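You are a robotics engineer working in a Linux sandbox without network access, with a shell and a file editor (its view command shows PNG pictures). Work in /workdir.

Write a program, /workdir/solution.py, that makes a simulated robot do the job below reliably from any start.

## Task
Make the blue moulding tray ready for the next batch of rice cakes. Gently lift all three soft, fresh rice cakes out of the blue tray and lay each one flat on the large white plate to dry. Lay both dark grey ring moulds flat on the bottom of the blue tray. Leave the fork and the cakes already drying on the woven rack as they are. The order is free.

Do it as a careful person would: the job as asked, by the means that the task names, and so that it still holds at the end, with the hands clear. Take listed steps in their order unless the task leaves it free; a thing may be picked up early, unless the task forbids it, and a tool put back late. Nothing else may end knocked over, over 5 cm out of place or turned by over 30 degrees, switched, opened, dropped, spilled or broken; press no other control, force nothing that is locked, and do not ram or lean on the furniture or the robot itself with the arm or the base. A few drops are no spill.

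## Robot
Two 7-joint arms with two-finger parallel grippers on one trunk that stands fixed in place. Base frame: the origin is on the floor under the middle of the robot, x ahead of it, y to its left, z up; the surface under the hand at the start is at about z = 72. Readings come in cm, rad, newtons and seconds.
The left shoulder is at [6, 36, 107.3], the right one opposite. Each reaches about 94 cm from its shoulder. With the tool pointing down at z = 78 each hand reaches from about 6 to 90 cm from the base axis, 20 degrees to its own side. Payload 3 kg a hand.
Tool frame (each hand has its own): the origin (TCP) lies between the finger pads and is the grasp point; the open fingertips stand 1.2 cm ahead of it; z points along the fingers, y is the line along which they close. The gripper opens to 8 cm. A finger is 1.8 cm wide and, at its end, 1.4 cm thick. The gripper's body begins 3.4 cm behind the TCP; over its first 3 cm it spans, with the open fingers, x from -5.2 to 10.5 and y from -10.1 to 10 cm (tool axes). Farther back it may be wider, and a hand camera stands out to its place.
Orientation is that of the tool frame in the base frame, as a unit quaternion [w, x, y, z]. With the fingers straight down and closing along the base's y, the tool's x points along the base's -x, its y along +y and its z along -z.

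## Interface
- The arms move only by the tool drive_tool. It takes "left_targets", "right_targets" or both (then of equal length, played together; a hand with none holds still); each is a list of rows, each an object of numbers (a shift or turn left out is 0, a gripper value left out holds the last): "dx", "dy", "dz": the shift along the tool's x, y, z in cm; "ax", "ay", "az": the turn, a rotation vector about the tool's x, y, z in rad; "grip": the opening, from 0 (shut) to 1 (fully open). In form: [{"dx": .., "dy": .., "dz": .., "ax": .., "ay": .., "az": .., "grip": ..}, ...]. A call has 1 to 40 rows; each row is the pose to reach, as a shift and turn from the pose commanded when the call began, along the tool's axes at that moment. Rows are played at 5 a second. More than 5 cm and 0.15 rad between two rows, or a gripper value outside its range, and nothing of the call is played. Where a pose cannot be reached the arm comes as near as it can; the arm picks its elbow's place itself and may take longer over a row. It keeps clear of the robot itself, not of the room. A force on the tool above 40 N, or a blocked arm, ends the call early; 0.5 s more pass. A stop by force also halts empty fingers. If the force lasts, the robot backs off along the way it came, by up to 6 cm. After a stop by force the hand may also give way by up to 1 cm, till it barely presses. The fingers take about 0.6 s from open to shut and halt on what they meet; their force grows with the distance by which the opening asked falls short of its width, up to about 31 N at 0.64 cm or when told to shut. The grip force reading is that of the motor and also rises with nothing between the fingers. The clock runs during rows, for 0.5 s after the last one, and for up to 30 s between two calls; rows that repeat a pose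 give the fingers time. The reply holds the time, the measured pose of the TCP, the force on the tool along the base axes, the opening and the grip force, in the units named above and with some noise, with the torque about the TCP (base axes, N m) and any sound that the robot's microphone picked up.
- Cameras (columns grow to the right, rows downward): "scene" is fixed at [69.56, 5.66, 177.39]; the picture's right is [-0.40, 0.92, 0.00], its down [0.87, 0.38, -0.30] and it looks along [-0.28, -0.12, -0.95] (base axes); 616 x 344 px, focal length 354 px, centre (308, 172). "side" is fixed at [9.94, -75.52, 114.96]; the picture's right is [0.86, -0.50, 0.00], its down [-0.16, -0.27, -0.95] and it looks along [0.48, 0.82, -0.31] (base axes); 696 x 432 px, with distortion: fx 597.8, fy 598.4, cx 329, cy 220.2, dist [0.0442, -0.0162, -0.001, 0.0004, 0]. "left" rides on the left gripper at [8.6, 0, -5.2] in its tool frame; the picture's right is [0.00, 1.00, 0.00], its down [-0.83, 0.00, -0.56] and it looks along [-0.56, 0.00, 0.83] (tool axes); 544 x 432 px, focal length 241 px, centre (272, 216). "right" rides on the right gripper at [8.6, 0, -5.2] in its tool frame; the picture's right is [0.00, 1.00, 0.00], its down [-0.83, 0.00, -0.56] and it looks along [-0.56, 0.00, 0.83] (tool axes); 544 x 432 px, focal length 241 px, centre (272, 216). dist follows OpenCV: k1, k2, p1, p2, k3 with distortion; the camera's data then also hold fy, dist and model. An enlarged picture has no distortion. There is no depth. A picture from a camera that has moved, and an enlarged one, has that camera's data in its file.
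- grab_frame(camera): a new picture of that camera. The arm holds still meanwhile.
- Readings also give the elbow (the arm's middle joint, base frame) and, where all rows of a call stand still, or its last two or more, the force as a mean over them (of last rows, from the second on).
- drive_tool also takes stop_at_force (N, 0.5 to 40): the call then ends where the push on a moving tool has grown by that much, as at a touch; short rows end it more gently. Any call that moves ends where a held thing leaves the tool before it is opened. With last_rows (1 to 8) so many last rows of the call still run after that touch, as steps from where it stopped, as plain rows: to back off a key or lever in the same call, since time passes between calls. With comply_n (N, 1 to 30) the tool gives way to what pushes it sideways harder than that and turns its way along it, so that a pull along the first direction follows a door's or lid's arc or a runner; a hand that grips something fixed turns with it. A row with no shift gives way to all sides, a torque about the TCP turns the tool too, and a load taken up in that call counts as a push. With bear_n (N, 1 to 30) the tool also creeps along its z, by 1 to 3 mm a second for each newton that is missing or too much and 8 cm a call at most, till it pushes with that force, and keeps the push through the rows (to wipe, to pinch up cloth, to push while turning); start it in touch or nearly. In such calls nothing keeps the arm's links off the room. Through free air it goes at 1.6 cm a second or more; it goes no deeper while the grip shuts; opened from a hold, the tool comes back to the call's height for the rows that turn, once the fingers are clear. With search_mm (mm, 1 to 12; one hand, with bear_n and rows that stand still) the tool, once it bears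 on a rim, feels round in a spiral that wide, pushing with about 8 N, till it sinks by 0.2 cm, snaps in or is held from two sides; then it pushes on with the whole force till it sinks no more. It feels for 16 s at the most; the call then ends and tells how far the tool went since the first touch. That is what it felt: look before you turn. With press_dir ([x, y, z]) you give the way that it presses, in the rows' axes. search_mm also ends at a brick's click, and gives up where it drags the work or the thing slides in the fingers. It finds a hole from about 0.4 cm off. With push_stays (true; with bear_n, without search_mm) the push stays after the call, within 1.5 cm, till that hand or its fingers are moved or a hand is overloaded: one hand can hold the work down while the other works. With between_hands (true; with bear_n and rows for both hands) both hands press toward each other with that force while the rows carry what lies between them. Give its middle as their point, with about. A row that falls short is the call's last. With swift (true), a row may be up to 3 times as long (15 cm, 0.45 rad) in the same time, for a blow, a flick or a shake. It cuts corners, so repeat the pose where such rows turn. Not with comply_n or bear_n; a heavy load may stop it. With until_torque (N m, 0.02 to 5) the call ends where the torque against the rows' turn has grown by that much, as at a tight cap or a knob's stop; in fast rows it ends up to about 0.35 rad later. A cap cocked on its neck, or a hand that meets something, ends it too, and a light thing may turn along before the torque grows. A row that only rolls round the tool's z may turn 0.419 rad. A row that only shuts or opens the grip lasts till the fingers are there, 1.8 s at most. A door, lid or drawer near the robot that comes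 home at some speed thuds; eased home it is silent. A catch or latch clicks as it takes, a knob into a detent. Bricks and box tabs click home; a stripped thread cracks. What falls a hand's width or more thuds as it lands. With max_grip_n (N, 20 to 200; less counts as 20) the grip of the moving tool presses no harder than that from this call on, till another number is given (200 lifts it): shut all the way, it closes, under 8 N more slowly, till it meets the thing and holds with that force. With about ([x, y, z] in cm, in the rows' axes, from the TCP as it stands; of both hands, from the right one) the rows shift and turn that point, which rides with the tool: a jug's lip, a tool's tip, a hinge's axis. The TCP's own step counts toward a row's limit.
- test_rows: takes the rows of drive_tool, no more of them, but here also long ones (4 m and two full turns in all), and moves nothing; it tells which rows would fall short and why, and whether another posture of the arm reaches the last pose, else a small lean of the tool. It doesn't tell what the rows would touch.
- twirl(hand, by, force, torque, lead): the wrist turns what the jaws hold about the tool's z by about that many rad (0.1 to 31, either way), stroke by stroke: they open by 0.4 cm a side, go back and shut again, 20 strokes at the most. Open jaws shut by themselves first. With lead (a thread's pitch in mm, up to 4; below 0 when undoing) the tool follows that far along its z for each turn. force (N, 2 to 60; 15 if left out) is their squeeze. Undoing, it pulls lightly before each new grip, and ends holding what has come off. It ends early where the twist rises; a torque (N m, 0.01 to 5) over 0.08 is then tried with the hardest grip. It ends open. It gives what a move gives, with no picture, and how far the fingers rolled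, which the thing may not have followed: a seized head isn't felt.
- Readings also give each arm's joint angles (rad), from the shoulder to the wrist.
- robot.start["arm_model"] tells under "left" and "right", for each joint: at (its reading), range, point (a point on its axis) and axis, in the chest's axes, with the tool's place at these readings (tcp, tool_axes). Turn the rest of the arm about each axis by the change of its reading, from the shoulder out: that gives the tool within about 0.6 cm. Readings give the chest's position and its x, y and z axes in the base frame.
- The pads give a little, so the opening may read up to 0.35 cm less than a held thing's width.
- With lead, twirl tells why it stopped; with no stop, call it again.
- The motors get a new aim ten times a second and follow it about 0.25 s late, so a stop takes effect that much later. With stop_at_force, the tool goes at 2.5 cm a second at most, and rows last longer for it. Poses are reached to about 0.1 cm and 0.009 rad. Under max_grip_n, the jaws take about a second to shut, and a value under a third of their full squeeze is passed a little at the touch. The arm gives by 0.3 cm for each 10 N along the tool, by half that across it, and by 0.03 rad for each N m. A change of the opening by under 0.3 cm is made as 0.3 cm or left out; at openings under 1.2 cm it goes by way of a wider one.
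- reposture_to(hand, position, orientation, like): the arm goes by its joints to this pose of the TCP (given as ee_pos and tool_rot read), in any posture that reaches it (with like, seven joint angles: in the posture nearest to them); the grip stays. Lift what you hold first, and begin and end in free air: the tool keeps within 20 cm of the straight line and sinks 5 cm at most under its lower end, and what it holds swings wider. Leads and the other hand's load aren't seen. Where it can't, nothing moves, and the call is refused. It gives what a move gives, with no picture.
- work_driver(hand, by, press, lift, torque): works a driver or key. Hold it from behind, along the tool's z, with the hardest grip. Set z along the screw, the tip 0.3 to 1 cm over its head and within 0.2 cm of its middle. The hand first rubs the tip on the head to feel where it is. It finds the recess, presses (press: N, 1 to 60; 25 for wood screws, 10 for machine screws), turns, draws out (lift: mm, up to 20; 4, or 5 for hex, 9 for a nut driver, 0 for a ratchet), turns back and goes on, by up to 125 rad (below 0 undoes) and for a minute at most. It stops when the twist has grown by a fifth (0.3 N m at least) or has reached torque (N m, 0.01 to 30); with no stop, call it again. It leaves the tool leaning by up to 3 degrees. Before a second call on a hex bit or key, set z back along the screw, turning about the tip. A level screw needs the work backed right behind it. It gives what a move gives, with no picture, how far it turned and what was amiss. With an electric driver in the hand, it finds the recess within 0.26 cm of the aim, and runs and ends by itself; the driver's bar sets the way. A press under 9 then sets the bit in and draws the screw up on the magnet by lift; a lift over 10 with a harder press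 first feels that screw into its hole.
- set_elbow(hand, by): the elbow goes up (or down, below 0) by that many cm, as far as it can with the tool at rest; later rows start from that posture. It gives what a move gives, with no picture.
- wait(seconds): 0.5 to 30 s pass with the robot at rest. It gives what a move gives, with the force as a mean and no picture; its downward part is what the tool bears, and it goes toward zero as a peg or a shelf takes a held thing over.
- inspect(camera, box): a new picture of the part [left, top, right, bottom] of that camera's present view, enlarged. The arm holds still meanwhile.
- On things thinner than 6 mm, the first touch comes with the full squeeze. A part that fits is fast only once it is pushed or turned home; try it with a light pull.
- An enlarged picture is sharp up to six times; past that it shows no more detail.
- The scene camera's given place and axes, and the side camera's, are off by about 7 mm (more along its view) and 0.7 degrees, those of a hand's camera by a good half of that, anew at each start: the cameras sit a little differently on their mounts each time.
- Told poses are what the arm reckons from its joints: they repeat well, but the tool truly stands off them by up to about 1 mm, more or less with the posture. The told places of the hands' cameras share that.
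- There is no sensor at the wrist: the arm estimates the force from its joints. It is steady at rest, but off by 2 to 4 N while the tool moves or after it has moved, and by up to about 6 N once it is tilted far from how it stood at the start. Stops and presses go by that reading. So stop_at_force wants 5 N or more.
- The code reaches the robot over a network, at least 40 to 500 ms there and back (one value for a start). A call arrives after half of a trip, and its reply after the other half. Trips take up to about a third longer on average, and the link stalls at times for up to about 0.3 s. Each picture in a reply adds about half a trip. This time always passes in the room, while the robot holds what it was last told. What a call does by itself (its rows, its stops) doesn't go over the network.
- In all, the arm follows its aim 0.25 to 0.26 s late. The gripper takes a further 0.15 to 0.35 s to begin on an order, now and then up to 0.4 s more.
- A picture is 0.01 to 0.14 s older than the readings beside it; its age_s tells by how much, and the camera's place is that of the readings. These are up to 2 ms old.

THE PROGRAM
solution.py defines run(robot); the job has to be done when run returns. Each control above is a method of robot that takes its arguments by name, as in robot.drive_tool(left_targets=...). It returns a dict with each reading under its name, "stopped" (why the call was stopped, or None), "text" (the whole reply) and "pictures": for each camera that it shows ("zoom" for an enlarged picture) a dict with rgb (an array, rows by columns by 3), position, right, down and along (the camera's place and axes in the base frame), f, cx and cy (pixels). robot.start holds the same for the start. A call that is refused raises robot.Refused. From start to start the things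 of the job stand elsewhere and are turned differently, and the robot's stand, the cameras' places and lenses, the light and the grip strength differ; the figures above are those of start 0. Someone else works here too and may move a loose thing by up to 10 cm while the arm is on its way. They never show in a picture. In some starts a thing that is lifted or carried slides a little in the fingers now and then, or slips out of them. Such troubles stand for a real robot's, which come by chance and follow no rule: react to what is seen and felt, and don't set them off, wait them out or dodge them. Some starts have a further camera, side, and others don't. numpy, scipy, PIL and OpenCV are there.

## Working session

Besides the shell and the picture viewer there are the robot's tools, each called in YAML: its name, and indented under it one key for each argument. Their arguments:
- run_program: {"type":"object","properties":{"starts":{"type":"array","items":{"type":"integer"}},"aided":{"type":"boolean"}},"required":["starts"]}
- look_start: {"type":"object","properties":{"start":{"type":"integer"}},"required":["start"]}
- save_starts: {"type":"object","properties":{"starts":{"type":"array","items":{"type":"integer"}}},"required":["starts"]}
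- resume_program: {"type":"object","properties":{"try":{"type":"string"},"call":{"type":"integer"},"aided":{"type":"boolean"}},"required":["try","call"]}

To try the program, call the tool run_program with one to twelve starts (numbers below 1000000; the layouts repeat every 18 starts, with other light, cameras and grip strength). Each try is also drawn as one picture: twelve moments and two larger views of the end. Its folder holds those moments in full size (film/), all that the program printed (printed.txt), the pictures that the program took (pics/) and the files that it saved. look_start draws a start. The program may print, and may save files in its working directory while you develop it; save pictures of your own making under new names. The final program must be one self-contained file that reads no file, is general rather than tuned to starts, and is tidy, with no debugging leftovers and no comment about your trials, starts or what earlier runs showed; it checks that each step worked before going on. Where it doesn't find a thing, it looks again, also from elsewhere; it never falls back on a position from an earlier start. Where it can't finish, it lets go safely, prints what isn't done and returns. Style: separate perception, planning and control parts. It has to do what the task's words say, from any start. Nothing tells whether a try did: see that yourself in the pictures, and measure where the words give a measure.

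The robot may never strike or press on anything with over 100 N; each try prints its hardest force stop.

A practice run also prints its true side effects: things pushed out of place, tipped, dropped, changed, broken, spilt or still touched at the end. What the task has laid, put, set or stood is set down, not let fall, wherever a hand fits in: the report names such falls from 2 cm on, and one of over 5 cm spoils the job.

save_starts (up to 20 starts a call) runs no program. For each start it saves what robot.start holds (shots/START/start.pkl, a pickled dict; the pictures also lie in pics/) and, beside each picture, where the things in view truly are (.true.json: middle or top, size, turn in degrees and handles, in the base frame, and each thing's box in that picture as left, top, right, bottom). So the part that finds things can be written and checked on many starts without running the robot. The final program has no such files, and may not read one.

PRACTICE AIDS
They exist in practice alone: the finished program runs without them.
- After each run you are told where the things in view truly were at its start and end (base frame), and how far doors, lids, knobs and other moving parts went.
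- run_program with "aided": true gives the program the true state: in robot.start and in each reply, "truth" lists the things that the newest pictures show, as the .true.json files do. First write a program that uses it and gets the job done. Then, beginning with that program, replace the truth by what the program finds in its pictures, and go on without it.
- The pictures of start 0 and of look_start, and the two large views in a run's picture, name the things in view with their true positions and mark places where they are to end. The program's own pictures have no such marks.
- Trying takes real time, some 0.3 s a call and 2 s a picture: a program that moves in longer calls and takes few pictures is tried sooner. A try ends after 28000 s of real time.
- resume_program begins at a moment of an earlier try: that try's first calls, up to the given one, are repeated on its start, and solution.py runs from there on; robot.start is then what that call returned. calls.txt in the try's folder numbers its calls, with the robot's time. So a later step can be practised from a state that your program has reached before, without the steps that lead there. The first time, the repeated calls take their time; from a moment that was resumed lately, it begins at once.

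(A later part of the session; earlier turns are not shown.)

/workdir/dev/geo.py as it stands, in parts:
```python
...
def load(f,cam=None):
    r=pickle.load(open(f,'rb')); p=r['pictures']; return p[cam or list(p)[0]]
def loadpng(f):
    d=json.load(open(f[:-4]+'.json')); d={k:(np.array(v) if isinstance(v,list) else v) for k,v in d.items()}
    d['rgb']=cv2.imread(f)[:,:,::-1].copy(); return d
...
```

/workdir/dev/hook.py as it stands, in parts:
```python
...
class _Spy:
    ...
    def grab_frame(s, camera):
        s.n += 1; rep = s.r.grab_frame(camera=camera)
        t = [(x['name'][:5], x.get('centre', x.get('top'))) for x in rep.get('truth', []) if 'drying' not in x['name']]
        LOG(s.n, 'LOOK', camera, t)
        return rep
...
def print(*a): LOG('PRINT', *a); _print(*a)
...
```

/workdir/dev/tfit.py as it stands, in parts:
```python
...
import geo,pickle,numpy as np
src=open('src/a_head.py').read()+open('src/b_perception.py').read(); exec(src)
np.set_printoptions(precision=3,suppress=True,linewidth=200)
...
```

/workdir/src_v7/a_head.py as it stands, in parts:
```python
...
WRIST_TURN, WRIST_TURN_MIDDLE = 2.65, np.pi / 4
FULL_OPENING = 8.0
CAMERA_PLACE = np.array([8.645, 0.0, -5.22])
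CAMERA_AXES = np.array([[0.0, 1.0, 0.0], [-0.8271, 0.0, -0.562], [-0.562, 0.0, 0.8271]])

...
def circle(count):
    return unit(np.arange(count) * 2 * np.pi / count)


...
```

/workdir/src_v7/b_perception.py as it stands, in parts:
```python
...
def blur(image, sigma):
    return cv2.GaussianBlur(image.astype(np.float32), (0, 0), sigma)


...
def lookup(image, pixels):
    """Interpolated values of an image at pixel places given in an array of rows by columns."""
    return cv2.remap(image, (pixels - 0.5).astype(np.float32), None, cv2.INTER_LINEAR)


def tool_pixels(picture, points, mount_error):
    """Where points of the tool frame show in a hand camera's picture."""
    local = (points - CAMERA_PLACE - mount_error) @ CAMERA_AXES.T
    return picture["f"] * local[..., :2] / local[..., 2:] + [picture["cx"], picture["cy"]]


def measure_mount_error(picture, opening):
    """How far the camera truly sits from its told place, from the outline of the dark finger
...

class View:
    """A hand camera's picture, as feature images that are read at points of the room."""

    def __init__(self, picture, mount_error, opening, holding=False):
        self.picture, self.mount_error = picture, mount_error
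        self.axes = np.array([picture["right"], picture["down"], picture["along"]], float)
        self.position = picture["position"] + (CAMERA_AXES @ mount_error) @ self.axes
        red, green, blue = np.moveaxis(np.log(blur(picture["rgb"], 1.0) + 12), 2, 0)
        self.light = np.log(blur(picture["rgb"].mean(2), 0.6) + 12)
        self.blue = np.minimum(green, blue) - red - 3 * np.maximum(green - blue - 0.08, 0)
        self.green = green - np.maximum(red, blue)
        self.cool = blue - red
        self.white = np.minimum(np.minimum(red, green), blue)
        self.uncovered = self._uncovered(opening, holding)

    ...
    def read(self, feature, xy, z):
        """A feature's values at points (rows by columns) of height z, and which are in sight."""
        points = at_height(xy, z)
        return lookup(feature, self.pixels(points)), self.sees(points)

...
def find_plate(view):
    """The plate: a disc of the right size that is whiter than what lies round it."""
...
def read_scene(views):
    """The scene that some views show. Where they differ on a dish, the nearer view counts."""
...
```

```bash
cd /workdir; cat src/d_control.py src/e_job.py; cat dev/hook.py dev/rp.py dev/pics.py
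```

```text
# ------------------------------------------------------------------------------- control

FREE, LOADED, CAREFUL, CREEP = (4.0, 0.13), (1.8, 0.1), (0.5, 0.03), (0.15, 0.03)
ROWS_PER_CALL, TURN_PER_CALL = 40, 2.6
TOUCH_FORCE, BUMP_FORCE, GRIP_FORCE = 5, 10, 20
WOUND_UP = 1.5


def tool_row(start, pose):
    """A pose as a shift and a turn along the tool's axes at the start."""
    into_tool = rotation(start.angles).T
    shift = into_tool @ (pose.position - start.position)
    turn = Rotation.from_matrix(into_tool @ rotation(pose.angles)).as_rotvec()
    return dict(zip(("dx", "dy", "dz", "ax", "ay", "az"), map(float, [*shift, *turn])))


class Arm:
    """One arm with its gripper and its camera. Paces are (cm, rad) for each row."""

    def __init__(self, robot, side):
        self.robot, self.side, self.readings = robot, side, robot.start
        self.mount_errors = []
        self.load = None

    @property
    def pose(self):
        position = np.array(self.readings[f"{self.side}_ee_pos"], float)
        turn = Rotation.from_quat(np.roll(self.readings[f"{self.side}_tool_rot"], -1)).as_matrix()
        angles = Rotation.from_matrix(turn * [-1, 1, -1]).as_euler("ZYX") * [1, -1, 1]
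        middle = middle_heading(self.side, position)
        angles[0] = middle + (angles[0] - middle + np.pi) % (2 * np.pi) - np.pi
        return Pose(position, angles)

    @property
    def opening(self):
        return self.readings[f"{self.side}_width"]

    def look(self):
        picture = self.robot.grab_frame(camera=self.side)["pictures"][self.side]
        if self.opening > FULL_OPENING - 0.15 and len(self.mount_errors) < 4:
            self.mount_errors.append(measure_mount_error(picture, FULL_OPENING))
        mount_error = max(self.mount_errors, key=lambda entry: entry[1], default=[np.zeros(3)])[0]
        return View(picture, mount_error, self.opening, self.load is not None)

    def _drive(self, rows, **options):
        self.readings = self.robot.drive_tool(**{f"{self.side}_targets": rows}, **options)
        return not self.readings["stopped"]

    def is_at(self, pose):
        return (np.linalg.norm(self.pose.position - pose.position) < 1.0
                and np.abs(self.pose.angles - pose.angles).sum() < 0.1)

    def follow(self, poses, pace, **options):
        """Go through the poses. False if the hand was stopped or fell short."""
        path = eased_path([self.pose, *poses], *pace)
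        while path:
            start, leg = self.pose, [path.pop(0)]
            while (path and len(leg) < ROWS_PER_CALL
                   and np.abs(path[0].angles - start.angles).sum() < TURN_PER_CALL):
                leg.append(path.pop(0))
            if not (self._drive([tool_row(start, pose) for pose in leg], **options)
                    and self.is_at(leg[-1])):
                return False
        return True

    def travel(self, goal):
        """Go to a pose, or above it if it lies under the carrying height. Whether it got there."""
        return self.follow(route(self.side, self.pose.aloft(self.load), goal.aloft(self.load)),
                           LOADED if self.load else FREE)

    def unwind(self):
        """If the arm has wound itself up, take a posture like its first. For free air only."""
        first, now = (readings[f"{self.side}_joint angles"]
                      for readings in (self.robot.start, self.readings))
        if np.abs(np.subtract(now, first))[:3].max() > WOUND_UP:
            with suppress(self.robot.Refused):
                self.readings = self.robot.reposture_to(
                    hand=self.side, position=self.readings[f"{self.side}_ee_pos"],
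                    orientation=self.readings[f"{self.side}_tool_rot"], like=first)

    def rise(self, by):
        return self.follow([self.pose.raised(by)], CAREFUL)

    def descend(self, goal, beyond, tolerance):
        """Lower the hand to a pose, or by so much beyond it, unless it touches something first.
        A touch more than the tolerance above the pose is tried once more. Gives the height left."""
        self.follow([goal.raised(tolerance + 0.6)], CAREFUL, stop_at_force=BUMP_FORCE)
        for _ in range(2):
            self.follow([goal.raised(-beyond)], CREEP, stop_at_force=TOUCH_FORCE)
            height = self.pose.position[2] - goal.position[2]
            if height < tolerance:
                break
        return height

    def set_opening(self, width, **options):
        """Open or close the fingers; the order is repeated if they fall short of it."""
        way = np.sign(width - self.opening)
        for _ in range(2):
            self._drive([{"grip": width / FULL_OPENING}], **options)
            if width == 0 or way * (width - self.opening) < 0.2:
                return


# ----------------------------------------------------------------------------------- job

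FIRST_LOOKS = [((55, -3), -0.1), ((35, -5), -0.35)]
FURTHER_LOOKS = [((62, -14), -0.1), ((35, 7), -0.35), ((35, -17), -0.35), ((26, -5), -0.45),
                 ((60, 14), -0.2), ((48, -5), -0.45)]
LOOK_AHEAD = {"tray": 0.0, "plate": 15.0}
ATTEMPTS_PER_THING, ATTEMPTS_IN_ALL = 4, 24


class Job:
    def __init__(self, robot):
        self.arms = {side: Arm(robot, side) for side in SIDES}
        self.arm = self.arms["left"]
        self.scene = Scene()
        self.drying = None
        self.balks = []
        self.attempts = []
        self.before_loss = None
        self.to_lay_anew = []
        self.overturned = False

    def park(self):
        self.arm.travel(park_pose(self.arm.side))
        self.arm.unwind()

    def use(self, side):
        """Work with this arm; the other one is parked first."""
        if side != self.arm.side:
            self.park()
            self.arm = self.arms[side]

    def survey(self):
        """Look over the whole work place, from further places while something is missing."""
        views = []
        looks = sorted(FIRST_LOOKS, key=lambda look: distance(look[0], self.arm.pose.position))
        for xy, pitch in looks + FURTHER_LOOKS:
            pose = camera_pose(xy, pitch)
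            if not reachable(self.arm.side, pose.position, pose.angles):
                self.use(nearer_side(xy))
            self.arm.travel(pose)
            views.append(self.arm.look())
            self.arm.unwind()
            if len(views) >= len(FIRST_LOOKS):
                self.scene = read_scene(views)
                if not missing(self.scene):
                    break
        if self.drying is None:
            self.drying = self.scene.drying
        elif missing(self.scene) == [CAKE.name]:
            add_stray_cakes(views, self.scene, self.drying)
        if self.before_loss is not None:
            self.to_lay_anew += [thing for thing in self.scene.things
                                 if not thing.among(self.before_loss)]
            self.before_loss = None

    def waiting(self):
        """The things still to be laid, with those that have fallen or leave others no room."""
        return [thing for thing in self.scene.things if thing.kind.destination in self.scene.dishes
                and (thing.among(self.to_lay_anew) or not lies_well(self.scene, thing))]

    def attempts_on(self, thing):
        return sum(other.kind is thing.kind and other.among([thing]) for other in self.attempts)

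    def grasp_for(self, thing, heading):
        pose, _ = plan_grasp(self.scene, thing, self.arm.side, heading, self.balks)
        if pose is None:
            raise StepFailed(f"there is no way to take the {thing.kind.name}")
        return pose

    def approach(self, thing):
        """Bring the hand above a thing and look closely. Gives the thing as seen, and the grasp,
        which is turned as nearly as may be like the hand that will lay it down."""
        self.use(side_for(self.scene, thing))
        set_down = plan_set_down(self.scene.without(thing), thing.kind, self.arm.side,
                                 (0, 0, 0), self.balks)
        pose = self.grasp_for(thing, set_down.angles[0])
        for _ in range(3):
            self.go_above(pose)
            hover = pose
            in_sight = observe(self.arm.look(), self.scene, thing.support, [thing.kind])
            seen = next((other for other in in_sight if other.among([thing])), None)
            if seen is None:
                self.balks.append(hover)
                raise StepFailed(f"the {thing.kind.name} is not where it was")
            thing, pose = seen, self.grasp_for(seen, hover.angles[0])
            if np.abs(pose.angles - hover.angles).sum() < 0.5:
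                break
        return thing, pose

    def go_above(self, pose):
        if not self.arm.travel(pose):
            self.balks.append(pose)
            raise StepFailed(f"the {self.arm.side} hand did not get to where it was sent")

    def lower(self, pose, beyond, tolerance):
        """Lower the hand to a pose. False if it met something on its way down. A ring that has
        tilted in the fingers touches early, which will do: it tips flat as it is let go."""
        droop = RING_DROOP if self.arm.load is RING else 0
        if self.arm.descend(pose, beyond, tolerance) > tolerance + droop:
            self.balks.append(pose)
            self.arm.rise(2.5)
            return False
        return True

    def lift_cake(self, cake):
        """Close on a cake and raise it a little. Whether it comes along."""
        arm = self.arm
        hold = CAKE_HOLDS[np.clip(self.attempts_on(cake), 1, len(CAKE_HOLDS)) - 1]
        arm.set_opening(hold + 0.45)
        arm.set_opening(hold)
        arm.rise(1.2)
        before = arm.look()
        arm.rise(0.7)
        after = arm.look()
        held = shows_rice(after) and cake_slide(before, after, least_likeness=0.55) < 0.35
        self.overturned |= held and shows_underside(after)
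        return held

    def lift_ring(self, ring):
        """Close on a ring, draw it out from under any rim and raise it a little. Whether it is
        held across; if not, whatever the fingers have is lowered again."""
        arm = self.arm
        arm.rise(RING.gap)
        arm.set_opening(0, max_grip_n=GRIP_FORCE)
        free = arm.pose.moved(at_height(way_out(self.scene, ring), 0))
        arm.follow([arm.pose.raised(0.3), free.raised(0.3), free.raised(1.5)], CAREFUL)
        if arm.opening > 2 * RING.radius - 0.8:
            return True
        arm.follow([free], CREEP, stop_at_force=TOUCH_FORCE)
        return False

    def take(self, thing, pose):
        """Grip a thing with the fingertips on the ground beside it."""
        self.arm.set_opening(thing.kind.approach)
        self.go_above(pose)
        if not self.lower(pose, beyond=0.7, tolerance=0.6):
            raise StepFailed("the hand met something on its way down")
        self.scene.things.remove(thing)
        self.arm.load = thing.kind
        if not (self.lift_cake(thing) if thing.kind is CAKE else self.lift_ring(thing)):
            self.balks.append(pose)
            raise StepFailed(f"the {thing.kind.name} did not come up with the hand")
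        self.to_lay_anew = [other for other in self.to_lay_anew if not other.among([thing])]

    def carry_to(self, pose):
        """Carry the load to a pose and look from there; None if the hand did not get there."""
        arm, kind = self.arm, self.arm.load
        arrived = arm.travel(pose)
        view = arm.look()
        if not (shows_rice(view) if kind is CAKE else arm.opening > RING.radius):
            arm.load = None
            raise StepFailed(f"the {kind.name} slipped out of the hand")
        return view if arrived else None

    def find_again(self, name):
        """Look for a dish with the load in the hand. Whether it has moved."""
        known = self.scene.dishes[name]
        looks = sorted(FIRST_LOOKS + FURTHER_LOOKS,
                       key=lambda look: distance(look[0], known.xy - [LOOK_AHEAD[name], 0]))
        for pose in [self.arm.pose.aloft().raised(12)] + [camera_pose(*look) for look in looks]:
            view = reachable(self.arm.side, pose.position, pose.angles) and self.carry_to(pose)
            dish = view and FIND_DISH[name](view)
            if dish:
                self.scene.move_dish(name, dish)
                observe(view, self.scene, name, (CAKE, RING))
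                return distance(dish.xy, known.xy) > 1
        raise StepFailed(f"the {name} is not to be found")

    def bring_near(self, pose, from_above):
        """Lower the load till it is just short of a pose, and look from there. It must still sit
        in the fingers as it did in the view from above."""
        arm, kind = self.arm, self.arm.load
        self.go_above(pose)
        arm.follow([pose.raised(2.0)], CAREFUL, stop_at_force=BUMP_FORCE)
        view = arm.look()
        slipped = cake_slide(from_above, view) > 0.6 if kind is CAKE else arm.opening < RING.radius
        if slipped:
            self.let_go()
            raise StepFailed(f"the {kind.name} slipped on its way down")
        return view

    def bring_down(self, like):
        """Carry the load to its destination and lower it to the floor. Seen from above, and again
        from just short of the floor, the dish must be in its place; if not, it is looked for."""
        kind, name, sure = self.arm.load, self.arm.load.destination, False
        beyond, tolerance = (0, 0.15) if kind is CAKE else (0.9, 1.2)
        for _ in range(6):
            hover = plan_set_down(self.scene, kind, self.arm.side, like, self.balks)
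            view = self.carry_to(hover)
            if view is None:
                self.balks.append(hover)
                continue
            stays = sure or DISH_STAYS[name](view, self.scene.dishes[name])
            if stays:
                observe(view, self.scene, name, [kind])
                like = (hover.angles[0], *like[1:])
                pose = plan_set_down(self.scene, kind, self.arm.side, like, self.balks)
                view = self.bring_near(pose, view)
                stays = sure or DISH_STAYS[name](view, self.scene.dishes[name])
            if stays and self.lower(pose, beyond, tolerance):
                return
            sure = not stays and not self.find_again(name)
        raise StepFailed(f"the {kind.name} could not be brought to the {name}")

    def put_back(self, pose):
        """Lower the load where it was taken, once the hand is above that place."""
        if self.arm.load and any(self.arm.travel(pose) for _ in range(2)):
            self.arm.descend(pose, beyond=0.7, tolerance=0.6)

    def let_go(self):
        """Open the hand where it is, and raise it."""
        arm = self.arm
        if arm.load:
            arm.set_opening(arm.load.release)
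            arm.load = None
        arm.follow([arm.pose.raised(2.5)], CAREFUL)
        arm.follow([arm.pose.aloft()], LOADED)
        arm.set_opening(FULL_OPENING)

    def transfer(self, thing):
        """Move a thing to its destination. If that fails, it is put back."""
        thing, pose = self.approach(thing)
        if thing not in self.waiting():
            return
        try:
            self.take(thing, pose)
            self.before_loss = list(self.scene.things)
            try:
                self.bring_down(pose.angles)
            except StepFailed:
                self.put_back(pose)
                raise
        finally:
            self.let_go()
        self.before_loss = None

    def work(self):
        """Survey and move one thing, in turns. Each survey also checks the move before it: what
        does not lie well is taken again."""
        self.use("right")
        while True:
            self.survey()
            waiting = [thing for thing in self.waiting()
                       if self.attempts_on(thing) < ATTEMPTS_PER_THING]
            if not waiting or len(self.attempts) == ATTEMPTS_IN_ALL:
                return
            thing = next_in_turn(self.scene, waiting, self.to_lay_anew, self.balks)
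            self.attempts.append(thing)
            try:
                self.transfer(thing)
            except StepFailed as failure:
                print(f"Looking again: {failure}.")
                if isinstance(failure, NoRoom):
                    self.to_lay_anew += self.scene.on(thing.kind.destination)

    def shortcomings(self):
        return ([f"{name} not found" for name in missing(self.scene)]
                + [f"a {thing.kind.name} does not lie well in the {thing.kind.destination}"
                   for thing in self.scene.things if not lies_well(self.scene, thing)]
                + (["a rice cake lies upside down"] if self.overturned else []))


def run(robot):
    job = Job(robot)
    for step in (job.work, job.park):
        try:
            step()
        except robot.Refused as refusal:
            print(f"Stopped: {refusal}.")
    shortcomings = job.shortcomings()
    print("Not done: " + "; ".join(shortcomings) + "." if shortcomings else
          "Done: the cakes lie on the plate and the rings in the tray.")


# ---- dev hook
import pickle, traceback, time as _time
np.set_printoptions(precision=2, suppress=True, linewidth=200)
_log = []
def LOG(*a):
    _log.append(' '.join(str(x) for x in a))
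    with open('log.txt', 'a') as f: f.write(_log[-1] + '\n')
class _Spy:
    def __init__(s, r): s.r = r; s.n = 0; s.start = r.start; s.Refused = r.Refused
    def grab_frame(s, camera):
        s.n += 1; rep = s.r.grab_frame(camera=camera)
        t = [(x['name'][:5], x.get('centre', x.get('top'))) for x in rep.get('truth', []) if 'drying' not in x['name']]
        LOG(s.n, 'LOOK', camera, t)
        return rep
    def reposture_to(s, **k):
        s.n += 1; h = k['hand']
        try: rep = s.r.reposture_to(**k)
        except s.Refused as e:
            LOG(s.n, 'PRINT reposture refused', e); raise
        LOG('PRINT', s.n, 'reposture', rep['clock'], rep[h + '_ee_pos'], 'J', np.array(rep[h + '_joint angles']), rep['stopped']); return rep
    def drive_tool(s, **k):
        s.n += 1; rep = s.r.drive_tool(**k); h = 'left' if 'left_targets' in k else 'right'
        q = Rotation.from_quat(np.roll(rep[h + '_tool_rot'], -1)).as_matrix()
        a = Rotation.from_matrix(q * [-1, 1, -1]).as_euler('ZYX') * [1, -1, 1]
        LOG(s.n, 't', rep['clock'], h[0], len(k[h + '_targets']), {x: y for x, y in k.items() if 'targets' not in x} or '', rep[h + '_ee_pos'], a, 'F', rep[h + '_contact_force'], 'w', rep[h + '_width'], rep[h + '_finger_force'], 'J', np.array(rep[h + '_joint angles']), (rep['stopped'] or '')[:110], [l for l in rep['text'].split('\n') if 'sound' in l.lower() or 'short' in l.lower()] or '')
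        return rep
def _wrap(name, fmt):
    f = globals()[name]
    def g(*a, **k):
        t = _time.process_time(); r = f(*a, **k); LOG('  ', name, fmt(r, *a), 'cpu %.1f' % (_time.process_time() - t)); return r
    globals()[name] = g
_th = lambda ts: [(t.kind.name[:4], t.support, str(t.xy), round(float(t.match), 2)) for t in ts]
_wrap('read_scene', lambda r, *a: (r.dishes, _th(r.things)))
_wrap('plan_grasp', lambda r, *a: r)
_wrap('plan_set_down', lambda r, *a: r)
_wrap('plate_stays', lambda r, v, p: (r, p, track_plate(v, p)))
DISH_STAYS['plate'] = plate_stays
_wrap('measure_mount_error', lambda r, *a: r)
_obs = observe
def observe(view, scene, support, kinds):
    r = _obs(view, scene, support, kinds)
    if view.position[2] < 100: LOG('   observe', support, _th(r), len(scene.clutter))
    return r
_run = run
_print = print
def print(*a): LOG('PRINT', *a); _print(*a)
def run(robot):
    try: _run(_Spy(robot))
    except Exception:
        LOG(traceback.format_exc()); raise
_wrap('way_out', lambda r, *a: r)
"""replay helpers: the looks of a run with their readings"""
import sys,glob,re,ast,os; sys.path.insert(0,'/workdir/dev')
import geo,numpy as np
def LOG(*a): pass
exec(''.join(open(f).read() for f in sorted(glob.glob('/workdir/src/[a-e]_*.py'))))
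np.set_printoptions(precision=2,suppress=True,linewidth=200)
def looks(d):
    fs=[f for f in sorted(glob.glob(d+'/pics/*.png')) if not os.path.basename(f).startswith('000')]
    L=open(d+'/log.txt').read().split('\n'); w={'l':8.,'r':8.}; out=[]; me={}
    for i,l in enumerate(L):
        m=re.match(r'\d+ t [\d.]+ ([lr]) .* w ([\d.]+) ',l)
        if m: w[m.group(1)]=float(m.group(2))
        m=re.match(r'(\d+) LOOK (\w+) (.*)',l)
        if m:
            h=m.group(2)[0]
            mm=re.search(r'measure_mount_error \(array\(\[(.*?)\]\), np.float64\((.*?)\)',L[i+1])
            if mm: me.setdefault(h,[]).append((float(mm.group(2)),[float(x) for x in mm.group(1).split(',')]))
            out.append(dict(n=int(m.group(1)),side=m.group(2),w=w[h],truth=ast.literal_eval(m.group(3)),me=np.array(max(me[h])[1]) if h in me else None,nxt=L[i+1:i+4]))
    assert len(out)==len(fs),(d,len(out),len(fs))
    for o,f in zip(out,fs):
        o['f']=f; o['z']=geo.loadpng(f)['position'][2]
    for o in out:
        if o['me'] is None: o['me']=np.array(max(me[o['side'][0]])[1])
    return out
def view(o): return View(geo.loadpng(o['f']),o['me'],o['w'],o['w']<6.1)
"""python3 dev/pics.py COLS SCALE RUN:START:n,n ... (picture numbers; a-b ranges)"""
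import sys,glob,cv2,numpy as np,os
cols,scale=int(sys.argv[1]),float(sys.argv[2]); ims=[]
for a in sys.argv[3:]:
    r,s,ns=a.split(':'); d=f'/workdir/runs/{r}_start{s}/pics/'
    files=sorted(f for f in glob.glob(d+'*.png') if ('left' in f or 'right' in f) and not os.path.basename(f).startswith('000'))
    for n in ns.split(','):
        lo,hi=(map(int,n.split('-')) if '-' in n else (int(n),int(n)))
        for f in files:
            k=int(os.path.basename(f).split('_')[0])
            if lo<=k<=hi:
                im=cv2.imread(f); cv2.putText(im,f'{s}:{k}',(5,30),0,1.0,(0,255,255),2); ims.append(im)
while len(ims)%cols: ims.append(ims[0]*0)
cv2.imwrite('/tmp/o.png',cv2.resize(np.vstack([np.hstack(ims[i:i+cols]) for i in range(0,len(ims),cols)]),None,fx=scale,fy=scale,interpolation=cv2.INTER_AREA))
```

```bash
cd /workdir; ls runs/049_start161/pics | head -40; python3 dev/pics.py 4 0.6 049:161:1-40; cat runs/049_start161/printed.txt; cat dev/geo.py | head -60
```

```text
000_left.json
000_left.png
000_right.json
000_right.png
000_scene.json
000_scene.png
000_side.json
000_side.png
004_right.json
004_right.png
006_right.json
006_right.png
009_right.json
009_right.png
011_right.json
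011_right.png
014_right.json
014_right.png
016_right.json
016_right.png
020_left.json
020_left.png
023_left.json
023_left.png
Not done: tray not found; rice cake not found; a ring mould does not lie well in the tray; a ring mould does not lie well in the tray.
import pickle, numpy as np, cv2, json
def load(f,cam=None):
    r=pickle.load(open(f,'rb')); p=r['pictures']; return p[cam or list(p)[0]]
def loadpng(f):
    d=json.load(open(f[:-4]+'.json')); d={k:(np.array(v) if isinstance(v,list) else v) for k,v in d.items()}
    d['rgb']=cv2.imread(f)[:,:,::-1].copy(); return d
def proj(p,X):
    X=np.asarray(X,float)-p['position']; z=X@p['along']
    return np.stack([p['cx']+p['f']*(X@p['right'])/z,p['cy']+p.get('fy',p['f'])*(X@p['down'])/z],-1)
def back(p,uv,z):
    uv=np.asarray(uv,float); d=p['along']+((uv[...,0:1]-p['cx'])/p['f'])*p['right']+((uv[...,1:2]-p['cy'])/p.get('fy',p['f']))*p['down']
    return p['position']+d*((z-p['position'][2])/d[...,2:3])
def ortho(p,x0,x1,y0,y1,z,res=.1):
    xs=np.arange(x0,x1,res); ys=np.arange(y0,y1,res)
    X,Y=np.meshgrid(xs,ys,indexing='ij'); P=np.stack([X,Y,np.full_like(X,z)],-1)
    uv=proj(p,P).astype(np.float32)-.5
    return cv2.remap(p['rgb'],uv[...,0],uv[...,1],cv2.INTER_LINEAR)
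```

View /tmp/o.png

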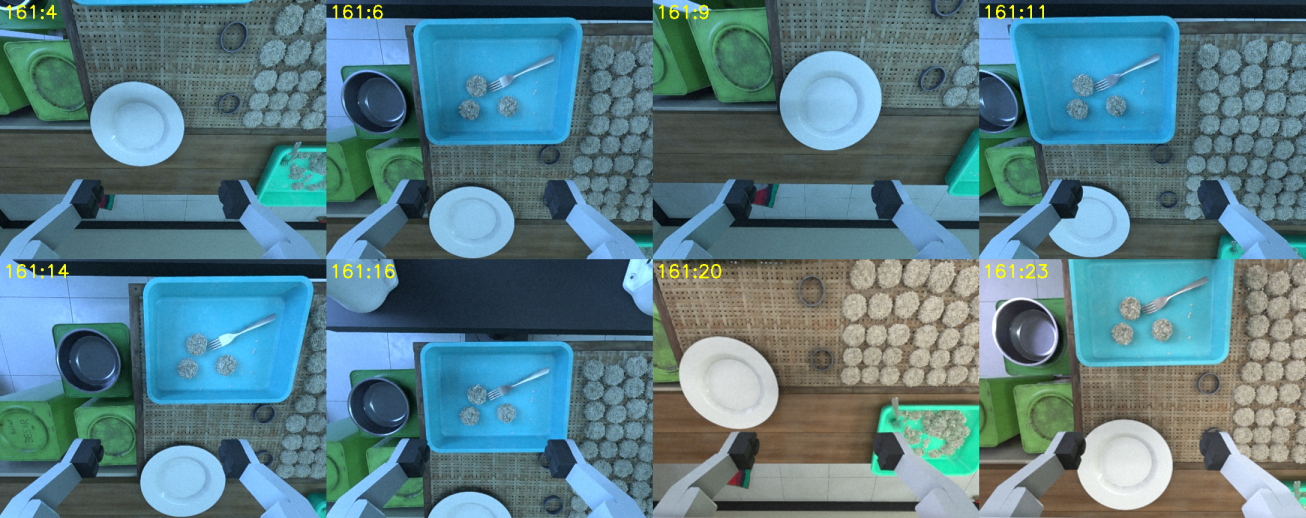

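```bash
cd /workdir; cat > dev/ev_wb.py <<'EOF'
exec(open('/workdir/dev/rp.py').read())
import pickle,json
from multiprocessing import Pool
dirs={}
for d in sorted(glob.glob('/workdir/runs/*_start*')):
    s=int(d.split('start')[-1])
    if len(glob.glob(d+'/pics/*_right.png'))>3: dirs[s]=d
def link(p):
    im=p['rgb'].astype(float)
    m=np.zeros(im.shape[:2],np.uint8)
    for poly in ([(60,400),(105,345),(120,360),(70,415)],[(544-60,400),(544-105,345),(544-120,360),(544-70,415)]):
        cv2.fillConvexPoly(m,np.array(poly,np.int32),1)
    return np.median(np.log(im[m>0]+1),0)
def one(s):
    d=dirs[s]; out=[]
    for side in ('left','right'):
        fs=sorted(glob.glob(d+f'/pics/*_{side}.png'))
        for f in fs[:4]:
            p=geo.loadpng(f)
            if p['position'][2]<100: continue
            l=link(p)
            v=View(p,np.zeros(3),8.0); pl=None
            try: pl=find_plate(v)
            except Exception as e: pass
            c=np.full(3,np.nan)
            if pl is not None:
                xy=(pl.xy+11*circle(40))[None]
                vals=[v.read(p['rgb'][...,k].astype(np.float32),xy,74.5) for k in range(3)]
                ok=vals[0][1]
                if ok.sum()>5: c=np.array([np.median(np.log(a[ok]+1)) for a,_ in vals])
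            out.append((s,side,os.path.basename(f)[:3],l,c,np.log(p['rgb'].reshape(-1,3).mean(0))))
    return out
with Pool(8) as P: R=sum(P.map(one,sorted(dirs)),[])
pickle.dump(R,open('/tmp/wb.pkl','wb'))
print(len(R),len(dirs))
EOF
nproc; time python3 dev/ev_wb.py; python3 - <<'EOF'
import pickle,numpy as np
np.set_printoptions(precision=2,suppress=True)
R=pickle.load(open('/tmp/wb.pkl','rb'))
ch=lambda c:np.array([c[2]-c[0],c[1]-(c[0]+c[2])/2])
import collections
G=collections.defaultdict(list)
for s,side,n,l,c,m in R: G[s,side].append((ch(l),ch(c),l[1],c[1]))
L=np.array([np.mean([x[0] for x in v],0) for v in G.values()])
print('link chroma pct',np.percentile(L,[0,2,10,50,90,98,100],axis=0).T)
print('within sd',np.mean([np.std([x[0] for x in v],0) for v in G.values() if len(v)>2],0))
A=np.array([[*ch(l),*ch(c),l[1],c[1]] for s,side,n,l,c,m in R if np.isfinite(c[0])])
print('plate-link',np.percentile(A[:,2:4]-A[:,:2],[0,2,10,50,90,98,100],axis=0).T, np.corrcoef(A[:,0],A[:,2])[0,1])
print('plate',np.percentile(A[:,2:4],[0,2,10,50,90,98,100],axis=0).T)
print('levels',np.exp(np.percentile(A[:,4:],[0,2,10,50,90,98,100],axis=0).T))
for k,v in sorted(G.items(),key=lambda kv:-abs(np.mean([x[0][0] for x in kv[1]])-np.median(L[:,0])))[:12]: print(k,[x[0] for x in v],[x[1] for x in v if np.isfinite(x[1][0])][:1])
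EOF
```

```text
2
665 153
link chroma pct [[-0.24 -0.12 -0.03  0.08  0.18  0.24  0.69]
 [-0.04 -0.04 -0.02 -0.    0.03  0.07  0.2 ]]
within sd [0.01 0.01]
plate-link [[-0.3  -0.24 -0.17 -0.11 -0.05  0.02  0.15]
 [-0.21 -0.05 -0.02  0.01  0.02  0.03  0.05]] 0.8057435826784829
plate [[-0.23 -0.14 -0.1  -0.03  0.06  0.12  0.52]
 [-0.03 -0.02 -0.01  0.    0.02  0.03  0.08]]
levels [[ 75.    91.28 113.4  162.25 217.   249.   256.  ]
 [127.57 153.07 168.63 203.05 234.27 253.96 255.99]]
(161, 'right') [array([0.72, 0.06]), array([0.67, 0.06]), array([0.67, 0.06]), array([0.68, 0.06])] [array([0.51, 0.08], dtype=float32)]
(119, 'left') [array([0.46, 0.05]), array([0.48, 0.03])] [array([0.35, 0.04], dtype=float32)]
(28, 'left') [array([-0.24,  0.05])] [array([-0.23, -0.01], dtype=float32)]
(42, 'left') [array([-0.17,  0.04])] [array([-0.12, -0.03], dtype=float32)]
(40, 'left') [array([-0.13,  0.07])] [array([-0.08,  0.  ], dtype=float32)]
(77, 'left') [array([-0.12,  0.03])] [array([-0.05,  0.02], dtype=float32)]
(67, 'right') [array([-0.17, -0.02]), array([-0.18, -0.02]), array([-0.02, -0.03])] [array([-0.14, -0.01], dtype=float32)]
(120, 'right') [array([ 0.3 , -0.04]), array([ 0.29, -0.04]), array([ 0.28, -0.03])] [array([ 0.06, -0.  ], dtype=float32)]
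(129, 'left') [array([-0.12,  0.06])] [array([-0.14,  0.01], dtype=float32)]
(136, 'right') [array([-0.19,  0.02]), array([0.04, 0.19]), array([-0.2 ,  0.05])] [array([-0.05,  0.01], dtype=float32)]
(87, 'left') [array([-0.1 ,  0.03])] [array([-0.16,  0.01], dtype=float32)]
(23, 'left') [array([ 0.26, -0.03])] [array([ 0.16, -0.02], dtype=float32)]
real	0m22.871s
user	0m39.215s
sys	0m5.089s
```

```bash
cd /workdir; cat > /tmp/t.py <<'EOF'
exec(open('/workdir/dev/rp.py').read())
ims=[]
for d,side in (('049_start161','right'),('049_start161','left'),('049_start160','right'),('050_start172','left'),('050_start175','right'),('050_start177','left')):
    p=geo.loadpng(f'/workdir/runs/{d}/pics/000_{side}.png'); me,q=measure_mount_error(p,8.0); print(me,q)
    im=p['rgb'][:,:,::-1].copy()
    for s in (1,-1):
        for z,y in ((-1.4,5.2),(-1.8,5.4),(-2.2,5.6),(-2.6,5.9),(-3.0,6.1)):
            for dy in (-0.25,0,0.25):
                u=tool_pixels(p,np.array([0.9,s*(y+dy),z]),me); cv2.circle(im,tuple(int(x) for x in u),2,(0,0,255),-1)
    ims.append(im[250:])
cv2.imwrite('/tmp/o.png',np.vstack([np.hstack(ims[i:i+2]) for i in (0,2,4)]))
EOF
python3 /tmp/t.py
```

```text
[0.03 0.17 0.51] 0.2572025656700134
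[-0.23 -0.01  0.04] 0.49257397651672363
[-0.76  0.44  0.49] 0.3918549418449402
[-0.26 -0.41 -0.08] 0.4747239947319031
[-0.36  0.06  0.18] 0.30236807465553284
[-0.1   0.41  0.35] 0.4315699636936188
```

View /tmp/o.png

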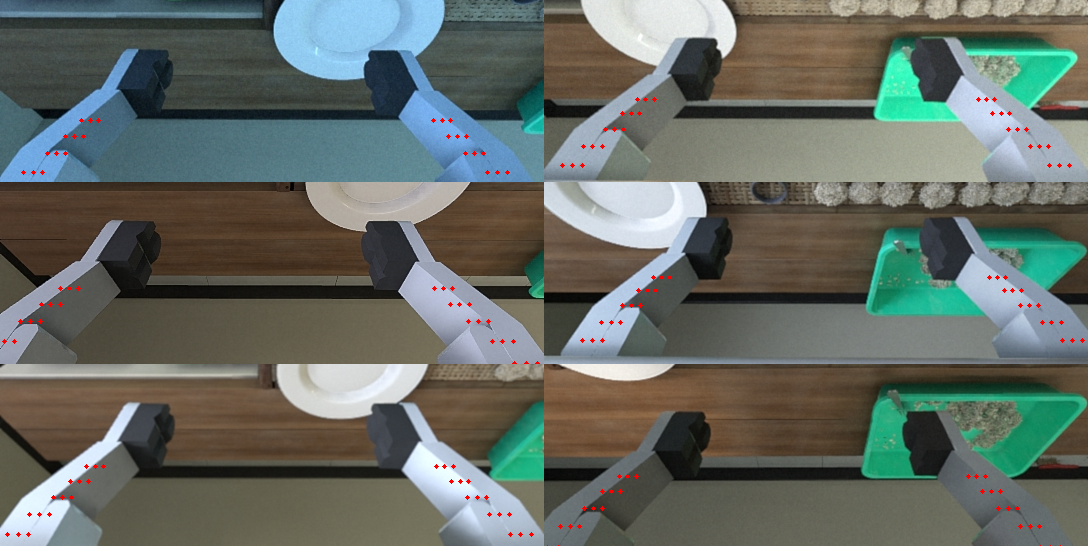

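```bash
cd /workdir; cat > dev/ev_wb2.py <<'EOF'
exec(open('/workdir/dev/rp.py').read())
import pickle,json
from multiprocessing import Pool
dirs={}
for d in sorted(glob.glob('/workdir/runs/*_start*')):
    s=int(d.split('start')[-1])
    if len(glob.glob(d+'/pics/*_right.png'))>3 and os.path.exists(d+'/pics/000_left.png'): dirs[s]=d
def link(p,me):
    line=np.linspace((0.9,5.2,-1.4),(0.9,5.9,-2.6),20)
    px=tool_pixels(p,np.array([line,line*[1,-1,1]]),me)
    c=np.log(lookup(blur(p['rgb'],3),px)+1).reshape(-1,3)
    return np.median(c-c.mean(1,keepdims=True),0)
def one(s):
    d=dirs[s]; out=[]
    for side in ('left','right'):
        fs=sorted(glob.glob(d+f'/pics/*_{side}.png'))
        p=geo.loadpng(fs[0]); me,q=measure_mount_error(p,8.0); l0=link(p,me)
        for f in fs[1:4]:
            p=geo.loadpng(f); me2,q2=measure_mount_error(p,8.0)
            if q2<0.2: continue
            l=link(p,me2)
            v=View(p,me2,8.0); pl=None
            if p['position'][2]>100: pl=find_plate(v)
            c=np.full(3,np.nan)
            if pl is not None:
                xy=(pl.xy+11*circle(40))[None]
                vals=[v.read(p['rgb'][...,k].astype(np.float32),xy,74.5) for k in range(3)]
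                ok=vals[0][1]
                if ok.sum()>5: c=np.array([np.median(np.log(a[ok]+1)) for a,_ in vals])
            out.append((s,side,p['position'][2],l0,l,c,q,np.linalg.norm(me-me2)))
    return out
with Pool(2) as P: R=sum(P.map(one,sorted(dirs)),[])
pickle.dump(R,open('/tmp/wb.pkl','wb'))
print(len(R),len(dirs))
EOF
time python3 dev/ev_wb2.py; python3 - <<'EOF'
import pickle,numpy as np
np.set_printoptions(precision=2,suppress=True)
R=pickle.load(open('/tmp/wb.pkl','rb'))
ch=lambda c:np.array([c[2]-c[0],c[1]-(c[0]+c[2])/2])
P=lambda a:np.percentile(a,[0,2,10,50,90,98,100],axis=0).T
A=np.array([[z,*ch(l0),*ch(l),*ch(c),q,dm] for s,side,z,l0,l,c,q,dm in R])
print('start link',P(A[:,1:3]))
hi=A[:,0]>100
print('high - start',P(A[hi,3:5]-A[hi,1:3])); print('low - start',(~hi).sum(),P(A[~hi,3:5]-A[~hi,1:3]))
ok=np.isfinite(A[:,5])
print('plate',P(A[ok,5:7]),A[ok,5:7].std(0)); d=A[ok,5:7]-A[ok,1:3]; print('plate-start link',P(d),d.std(0)); d=A[ok,5:7]-A[ok,3:5]; print('plate-link',P(d),d.std(0))
print(P(A[:,7:]))
EOF
```

```text
844 153
start link [[-0.15 -0.07 -0.01  0.08  0.18  0.24  0.69]
 [-0.05 -0.03 -0.02 -0.    0.02  0.04  0.08]]
high - start [[-0.08 -0.06 -0.04 -0.01  0.02  0.06  0.12]
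 [-0.04 -0.02 -0.01  0.    0.02  0.03  0.04]]
low - start 482 [[-0.29 -0.19 -0.08  0.04  0.17  0.58  0.69]
 [-0.04 -0.02 -0.01  0.02  0.09  0.25  0.28]]
plate [[-0.17 -0.14 -0.11 -0.03  0.06  0.12  0.51]
 [-0.02 -0.02 -0.02  0.    0.02  0.03  0.08]] [0.08 0.01]
plate-start link [[-0.32 -0.25 -0.18 -0.11 -0.05 -0.02  0.04]
 [-0.03 -0.02 -0.01  0.01  0.03  0.04  0.05]] [0.06 0.01]
plate-link [[-0.32 -0.22 -0.17 -0.11 -0.05 -0.    0.05]
 [-0.03 -0.02 -0.01  0.01  0.02  0.03  0.04]] [0.05 0.01]
[[0.24 0.25 0.32 0.45 0.54 0.59 0.62]
 [0.   0.   0.   0.01 1.1  2.26 2.44]]
real	1m26.393s
user	2m30.129s
sys	0m16.529s
```

```bash
cd /workdir; python3 - <<'EOF'
import re
def sub(f,a,b):
    s=open(f).read(); assert s.count(a)==1,(f,a,s.count(a)); open(f,'w').write(s.replace(a,b))
sub('src/b_perception.py','''class View:
    """A hand camera's picture, as feature images that are read at points of the room."""

    def __init__(self, picture, mount_error, opening, holding=False):
''','''def measure_colour_gains(picture, opening, mount_error):
    """The gains for red, green and blue that take out a camera's colour cast, as it shows on the
    grey links of the fingers. A slight tint may come from the room, and is left."""
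    link = np.linspace((0.9, opening / 2 + 1.2, -1.4), (0.9, opening / 2 + 1.9, -2.6), 20)
    pixels = tool_pixels(picture, np.array([link, link * [1, -1, 1]]), mount_error)
    colours = np.log((lookup(blur(picture["rgb"], 3), pixels) + 1) / LINK_COLOUR).reshape(-1, 3)
    cast = np.median(colours - colours.mean(1, keepdims=True), axis=0)
    return np.exp(np.clip(cast, -0.04, 0.04) - cast)


class View:
    """A hand camera's picture, as feature images that are read at points of the room."""

    def __init__(self, picture, mount_error, colour_gains, opening, holding=False):
''')
sub('src/b_perception.py','''        red, green, blue = np.moveaxis(np.log(blur(picture["rgb"], 1.0) + 12), 2, 0)
        self.light = np.log(blur(picture["rgb"].mean(2), 0.6) + 12)
''','''        rgb = picture["rgb"] * colour_gains
        red, green, blue = np.moveaxis(np.log(blur(rgb, 1.0) + 12), 2, 0)
        self.light = np.log(blur(rgb.mean(2), 0.6) + 12)
''')
sub('src/a_head.py','''FULL_OPENING = 8.0
''','''FULL_OPENING = 8.0
LINK_COLOUR = np.array([0.96, 1.0, 1.04])
''')
sub('src/d_control.py','''        self.mount_errors = []
        self.load = None
''','''        first = robot.start["pictures"][side]
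        self.mount_errors = [measure_mount_error(first, self.opening)]
        self.colour_gains = measure_colour_gains(first, self.opening, self.mount_error)
        self.load = None
''')
sub('src/d_control.py','''    def look(self):
        picture = self.robot.grab_frame(camera=self.side)["pictures"][self.side]
        if self.opening > FULL_OPENING - 0.15 and len(self.mount_errors) < 4:
            self.mount_errors.append(measure_mount_error(picture, FULL_OPENING))
        mount_error = max(self.mount_errors, key=lambda entry: entry[1], default=[np.zeros(3)])[0]
        return View(picture, mount_error, self.opening, self.load is not None)
''','''    @property
    def mount_error(self):
        """The best of the measurements of the camera's mount."""
        return max(self.mount_errors, key=lambda entry: entry[1])[0]

    def look(self):
        picture = self.robot.grab_frame(camera=self.side)["pictures"][self.side]
        if self.opening > FULL_OPENING - 0.15 and len(self.mount_errors) < 5:
            self.mount_errors.append(measure_mount_error(picture, FULL_OPENING))
        return View(picture, self.mount_error, self.colour_gains, self.opening,
                    self.load is not None)
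''')
sub('src/e_job.py','''((60, 14), -0.2), ((48, -5), -0.45)]''','''((60, 14), -0.2), ((48, -5), -0.45), ((35, -3), -0.35)]''')
sub('dev/rp.py','''def view(o): return View(geo.loadpng(o['f']),o['me'],o['w'],o['w']<6.1)''','''def calib(d,side):
    p=geo.loadpng(d+f'/pics/000_{side}.png'); me,q=measure_mount_error(p,8.0); return me,measure_colour_gains(p,8.0,me)
def view(o): return View(geo.loadpng(o['f']),o['me'],np.ones(3),o['w'],o['w']<6.1)''')
EOF
cat > /tmp/t.py <<'EOF'
exec(open('/workdir/dev/rp.py').read())
d='/workdir/runs/049_start161'
me,g=calib(d,'right'); print(me,g,calib(d,'left'))
vs=[View(geo.loadpng(d+f'/pics/{n:03d}_right.png'),me,g,8.0) for n in (4,6)]
s=read_scene(vs); print(s.dishes,[(t.kind.name,t.support,t.xy,round(t.match,2)) for t in s.things],len(s.drying),len(s.clutter))
cv2.imwrite('/tmp/o.png',np.hstack([np.clip(v.picture['rgb']*g,0,255)[:,:,::-1] for v in vs]).astype(np.uint8))
# start mount error against later ones
import pickle
R=pickle.load(open('/tmp/wb.pkl','rb')); print(np.percentile([r[7] for r in R if r[2]>100],[50,90,98,100]))
EOF
python3 /tmp/t.py; ls runs/049_start161; grep -i -E "cake|ring|tray|plate" runs/049_start161/*.txt | grep -v drying | head -20
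```

```text
[0.03 0.17 0.51] [1.32 1.   0.78] (array([-0.23, -0.01,  0.04]), array([1., 1., 1.]))
{'tray': Tray(xy=array([33.46, -2.89]), yaw=np.float64(1.5799285424493896)), 'plate': Plate(xy=array([ 75.16, -10.07]))} [('rice cake', 'tray', array([38.14,  0.04]), np.float64(1.0)), ('rice cake', 'tray', array([32.96, -8.05]), np.float64(1.0)), ('rice cake', 'tray', array([ 39.02, -10.1 ]), np.float64(1.0)), ('ring mould', 'rack', array([52.26, 13.05]), np.float64(1.0)), ('ring mould', 'rack', array([67.89, 15.53]), np.float64(0.96))] 42 544
[0.01 0.03 0.27 0.77]
calls.txt
film
film.png
pics
printed.txt
solution.py
runs/049_start161/printed.txt:Not done: tray not found; rice cake not found; a ring mould does not lie well in the tray; a ring mould does not lie well in the tray.
```

View /tmp/o.png

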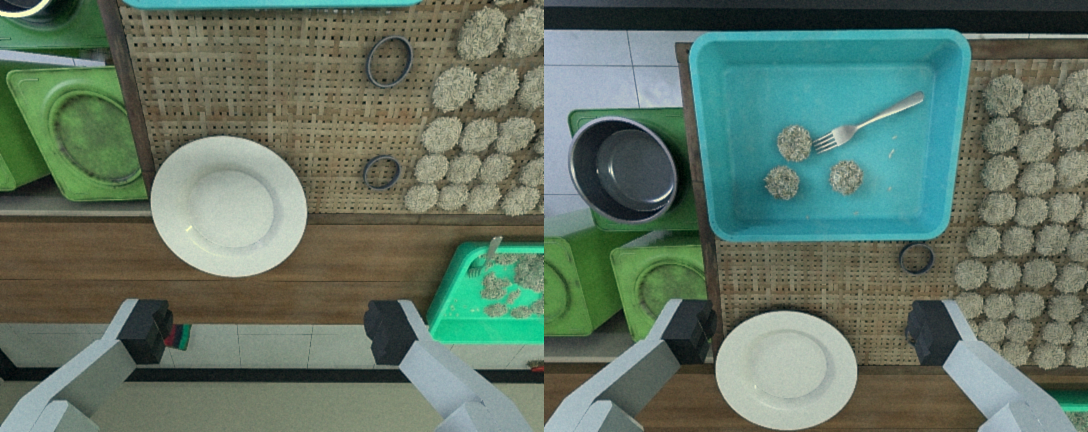

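```bash
cd /workdir; cat > /tmp/t.py <<'EOF'
exec(open('/workdir/dev/rp.py').read())
import pickle
R=pickle.load(open('/tmp/wb.pkl','rb'))
for s,side in sorted({(r[0],r[1]) for r in R if r[2]>100 and r[7]>0.12}):
    d=[x for x in sorted(glob.glob(f'/workdir/runs/*_start{s}')) if len(glob.glob(x+'/pics/*_right.png'))>3][-1]
    print(s,side,[ (str(m),round(float(q),2)) for m,q in (measure_mount_error(geo.loadpng(f),8.0) for f in sorted(glob.glob(d+f'/pics/*_{side}.png'))[:5])])
EOF
python3 /tmp/t.py; cat runs/050_start177/printed.txt; sed -n 100,150p runs/050_start177/calls.txt | cut -c1-110; python3 dev/pics.py 4 0.6 050:177:110-150
```

```text
63 right [('[ 0.76  0.03 -0.12]', 0.24), ('[-0.01  0.02 -0.13]', 0.38), ('[ 0.    0.02 -0.13]', 0.41), ('[-0.    0.01 -0.14]', 0.46), ('[ 1.45 -1.5  -1.03]', 0.16)]
68 right [('[-0.46  0.17  0.34]', 0.28), ('[-0.49  0.14  0.24]', 0.44), ('[-0.49  0.13  0.23]', 0.49), ('[-0.48  0.14  0.24]', 0.5), ('[ 0.12 -1.62 -0.09]', 0.25)]
85 right [('[ 0.23 -0.17  0.56]', 0.25), ('[ 0.07 -0.08  0.47]', 0.47), ('[ 0.07 -0.08  0.47]', 0.53), ('[ 0.07 -0.08  0.47]', 0.5), ('[ 1.41  1.46 -0.26]', 0.16)]
90 right [('[ 0.46 -0.18  0.44]', 0.24), ('[ 0.2  -0.32  0.33]', 0.5), ('[ 0.2  -0.32  0.33]', 0.5), ('[ 0.2  -0.33  0.33]', 0.54), ('[ 0.91  1.39 -0.02]', 0.24)]
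96 right [('[ 0.15 -0.1   0.05]', 0.31), ('[ 0.16 -0.1  -0.12]', 0.6), ('[ 0.15 -0.1  -0.12]', 0.61), ('[ 0.16 -0.1  -0.13]', 0.48), ('[ 0.78  1.64 -0.61]', 0.2)]
121 right [('[0.43 0.3  0.13]', 0.24), ('[ 0.23  0.16 -0.01]', 0.46), ('[ 0.21  0.16 -0.02]', 0.47), ('[ 0.22  0.16 -0.01]', 0.47), ('[ 1.47 -1.38 -0.62]', 0.16)]
155 right [('[0.23 0.31 0.03]', 0.26), ('[-0.32  0.31  0.02]', 0.42), ('[-0.32  0.3   0.02]', 0.46), ('[-0.31  0.31  0.02]', 0.49), ('[-0.13 -1.67 -0.11]', 0.25)]
161 right [('[0.03 0.17 0.51]', 0.26), ('[0.02 0.15 0.39]', 0.4), ('[0.02 0.15 0.39]', 0.37), ('[0.02 0.15 0.39]', 0.32), ('[0.02 0.15 0.39]', 0.41)]
169 right [('[-0.48 -0.18  0.45]', 0.29), ('[-0.64 -0.07  0.34]', 0.54), ('[-0.64 -0.07  0.34]', 0.55), ('[-0.64 -0.07  0.35]', 0.58), ('[ 0.59  1.46 -0.52]', 0.17)]
170 right [('[-0.01 -0.18  0.65]', 0.25), ('[-0.   -0.18  0.45]', 0.45), ('[-0.   -0.18  0.45]', 0.44), ('[-0.01 -0.17  0.46]', 0.42), ('[ 1.21  1.43 -0.14]', 0.16)]
Looking again: the hand met something on its way down.
Looking again: the hand met something on its way down.
Looking again: the hand met something on its way down.
Looking again: there is no way to take the ring mould.
Not done: a ring mould does not lie well in the tray.
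100 201.7 s grab_frame
101 203.6 s drive_tool
102 205.8 s drive_tool
103 207.0 s drive_tool
104 209.4 s drive_tool
105 211.3 s drive_tool
106 212.7 s drive_tool
107 215.9 s drive_tool
108 216.1 s grab_frame
109 218.6 s drive_tool
110 218.7 s grab_frame
111 224.0 s drive_tool
112 227.0 s drive_tool
113 227.2 s grab_frame
114 231.9 s drive_tool
115 232.0 s grab_frame
116 238.4 s drive_tool
117 242.0 s drive_tool
118 242.1 s grab_frame
119 243.3 s drive_tool
120 244.9 s drive_tool
121 248.7 s drive_tool
122 252.1 s drive_tool
123 253.6 s drive_tool
124 255.8 s drive_tool
125 258.9 s drive_tool
126 266.3 s drive_tool
127 266.4 s grab_frame
128 268.1 s drive_tool
129 272.1 s drive_tool
130 272.3 s grab_frame
131 273.8 s drive_tool
132 277.7 s drive_tool
133 278.9 s drive_tool
134 281.4 s drive_tool
135 283.2 s drive_tool
136 284.4 s drive_tool
137 287.6 s drive_tool
138 287.8 s grab_frame
139 290.3 s drive_tool
140 290.4 s grab_frame
141 295.2 s drive_tool
142 298.2 s drive_tool
143 298.3 s grab_frame
144 302.9 s drive_tool
145 303.0 s grab_frame
146 309.3 s drive_tool
147 312.8 s drive_tool
148 312.9 s grab_frame
149 314.1 s drive_tool
150 315.6 s drive_tool
```

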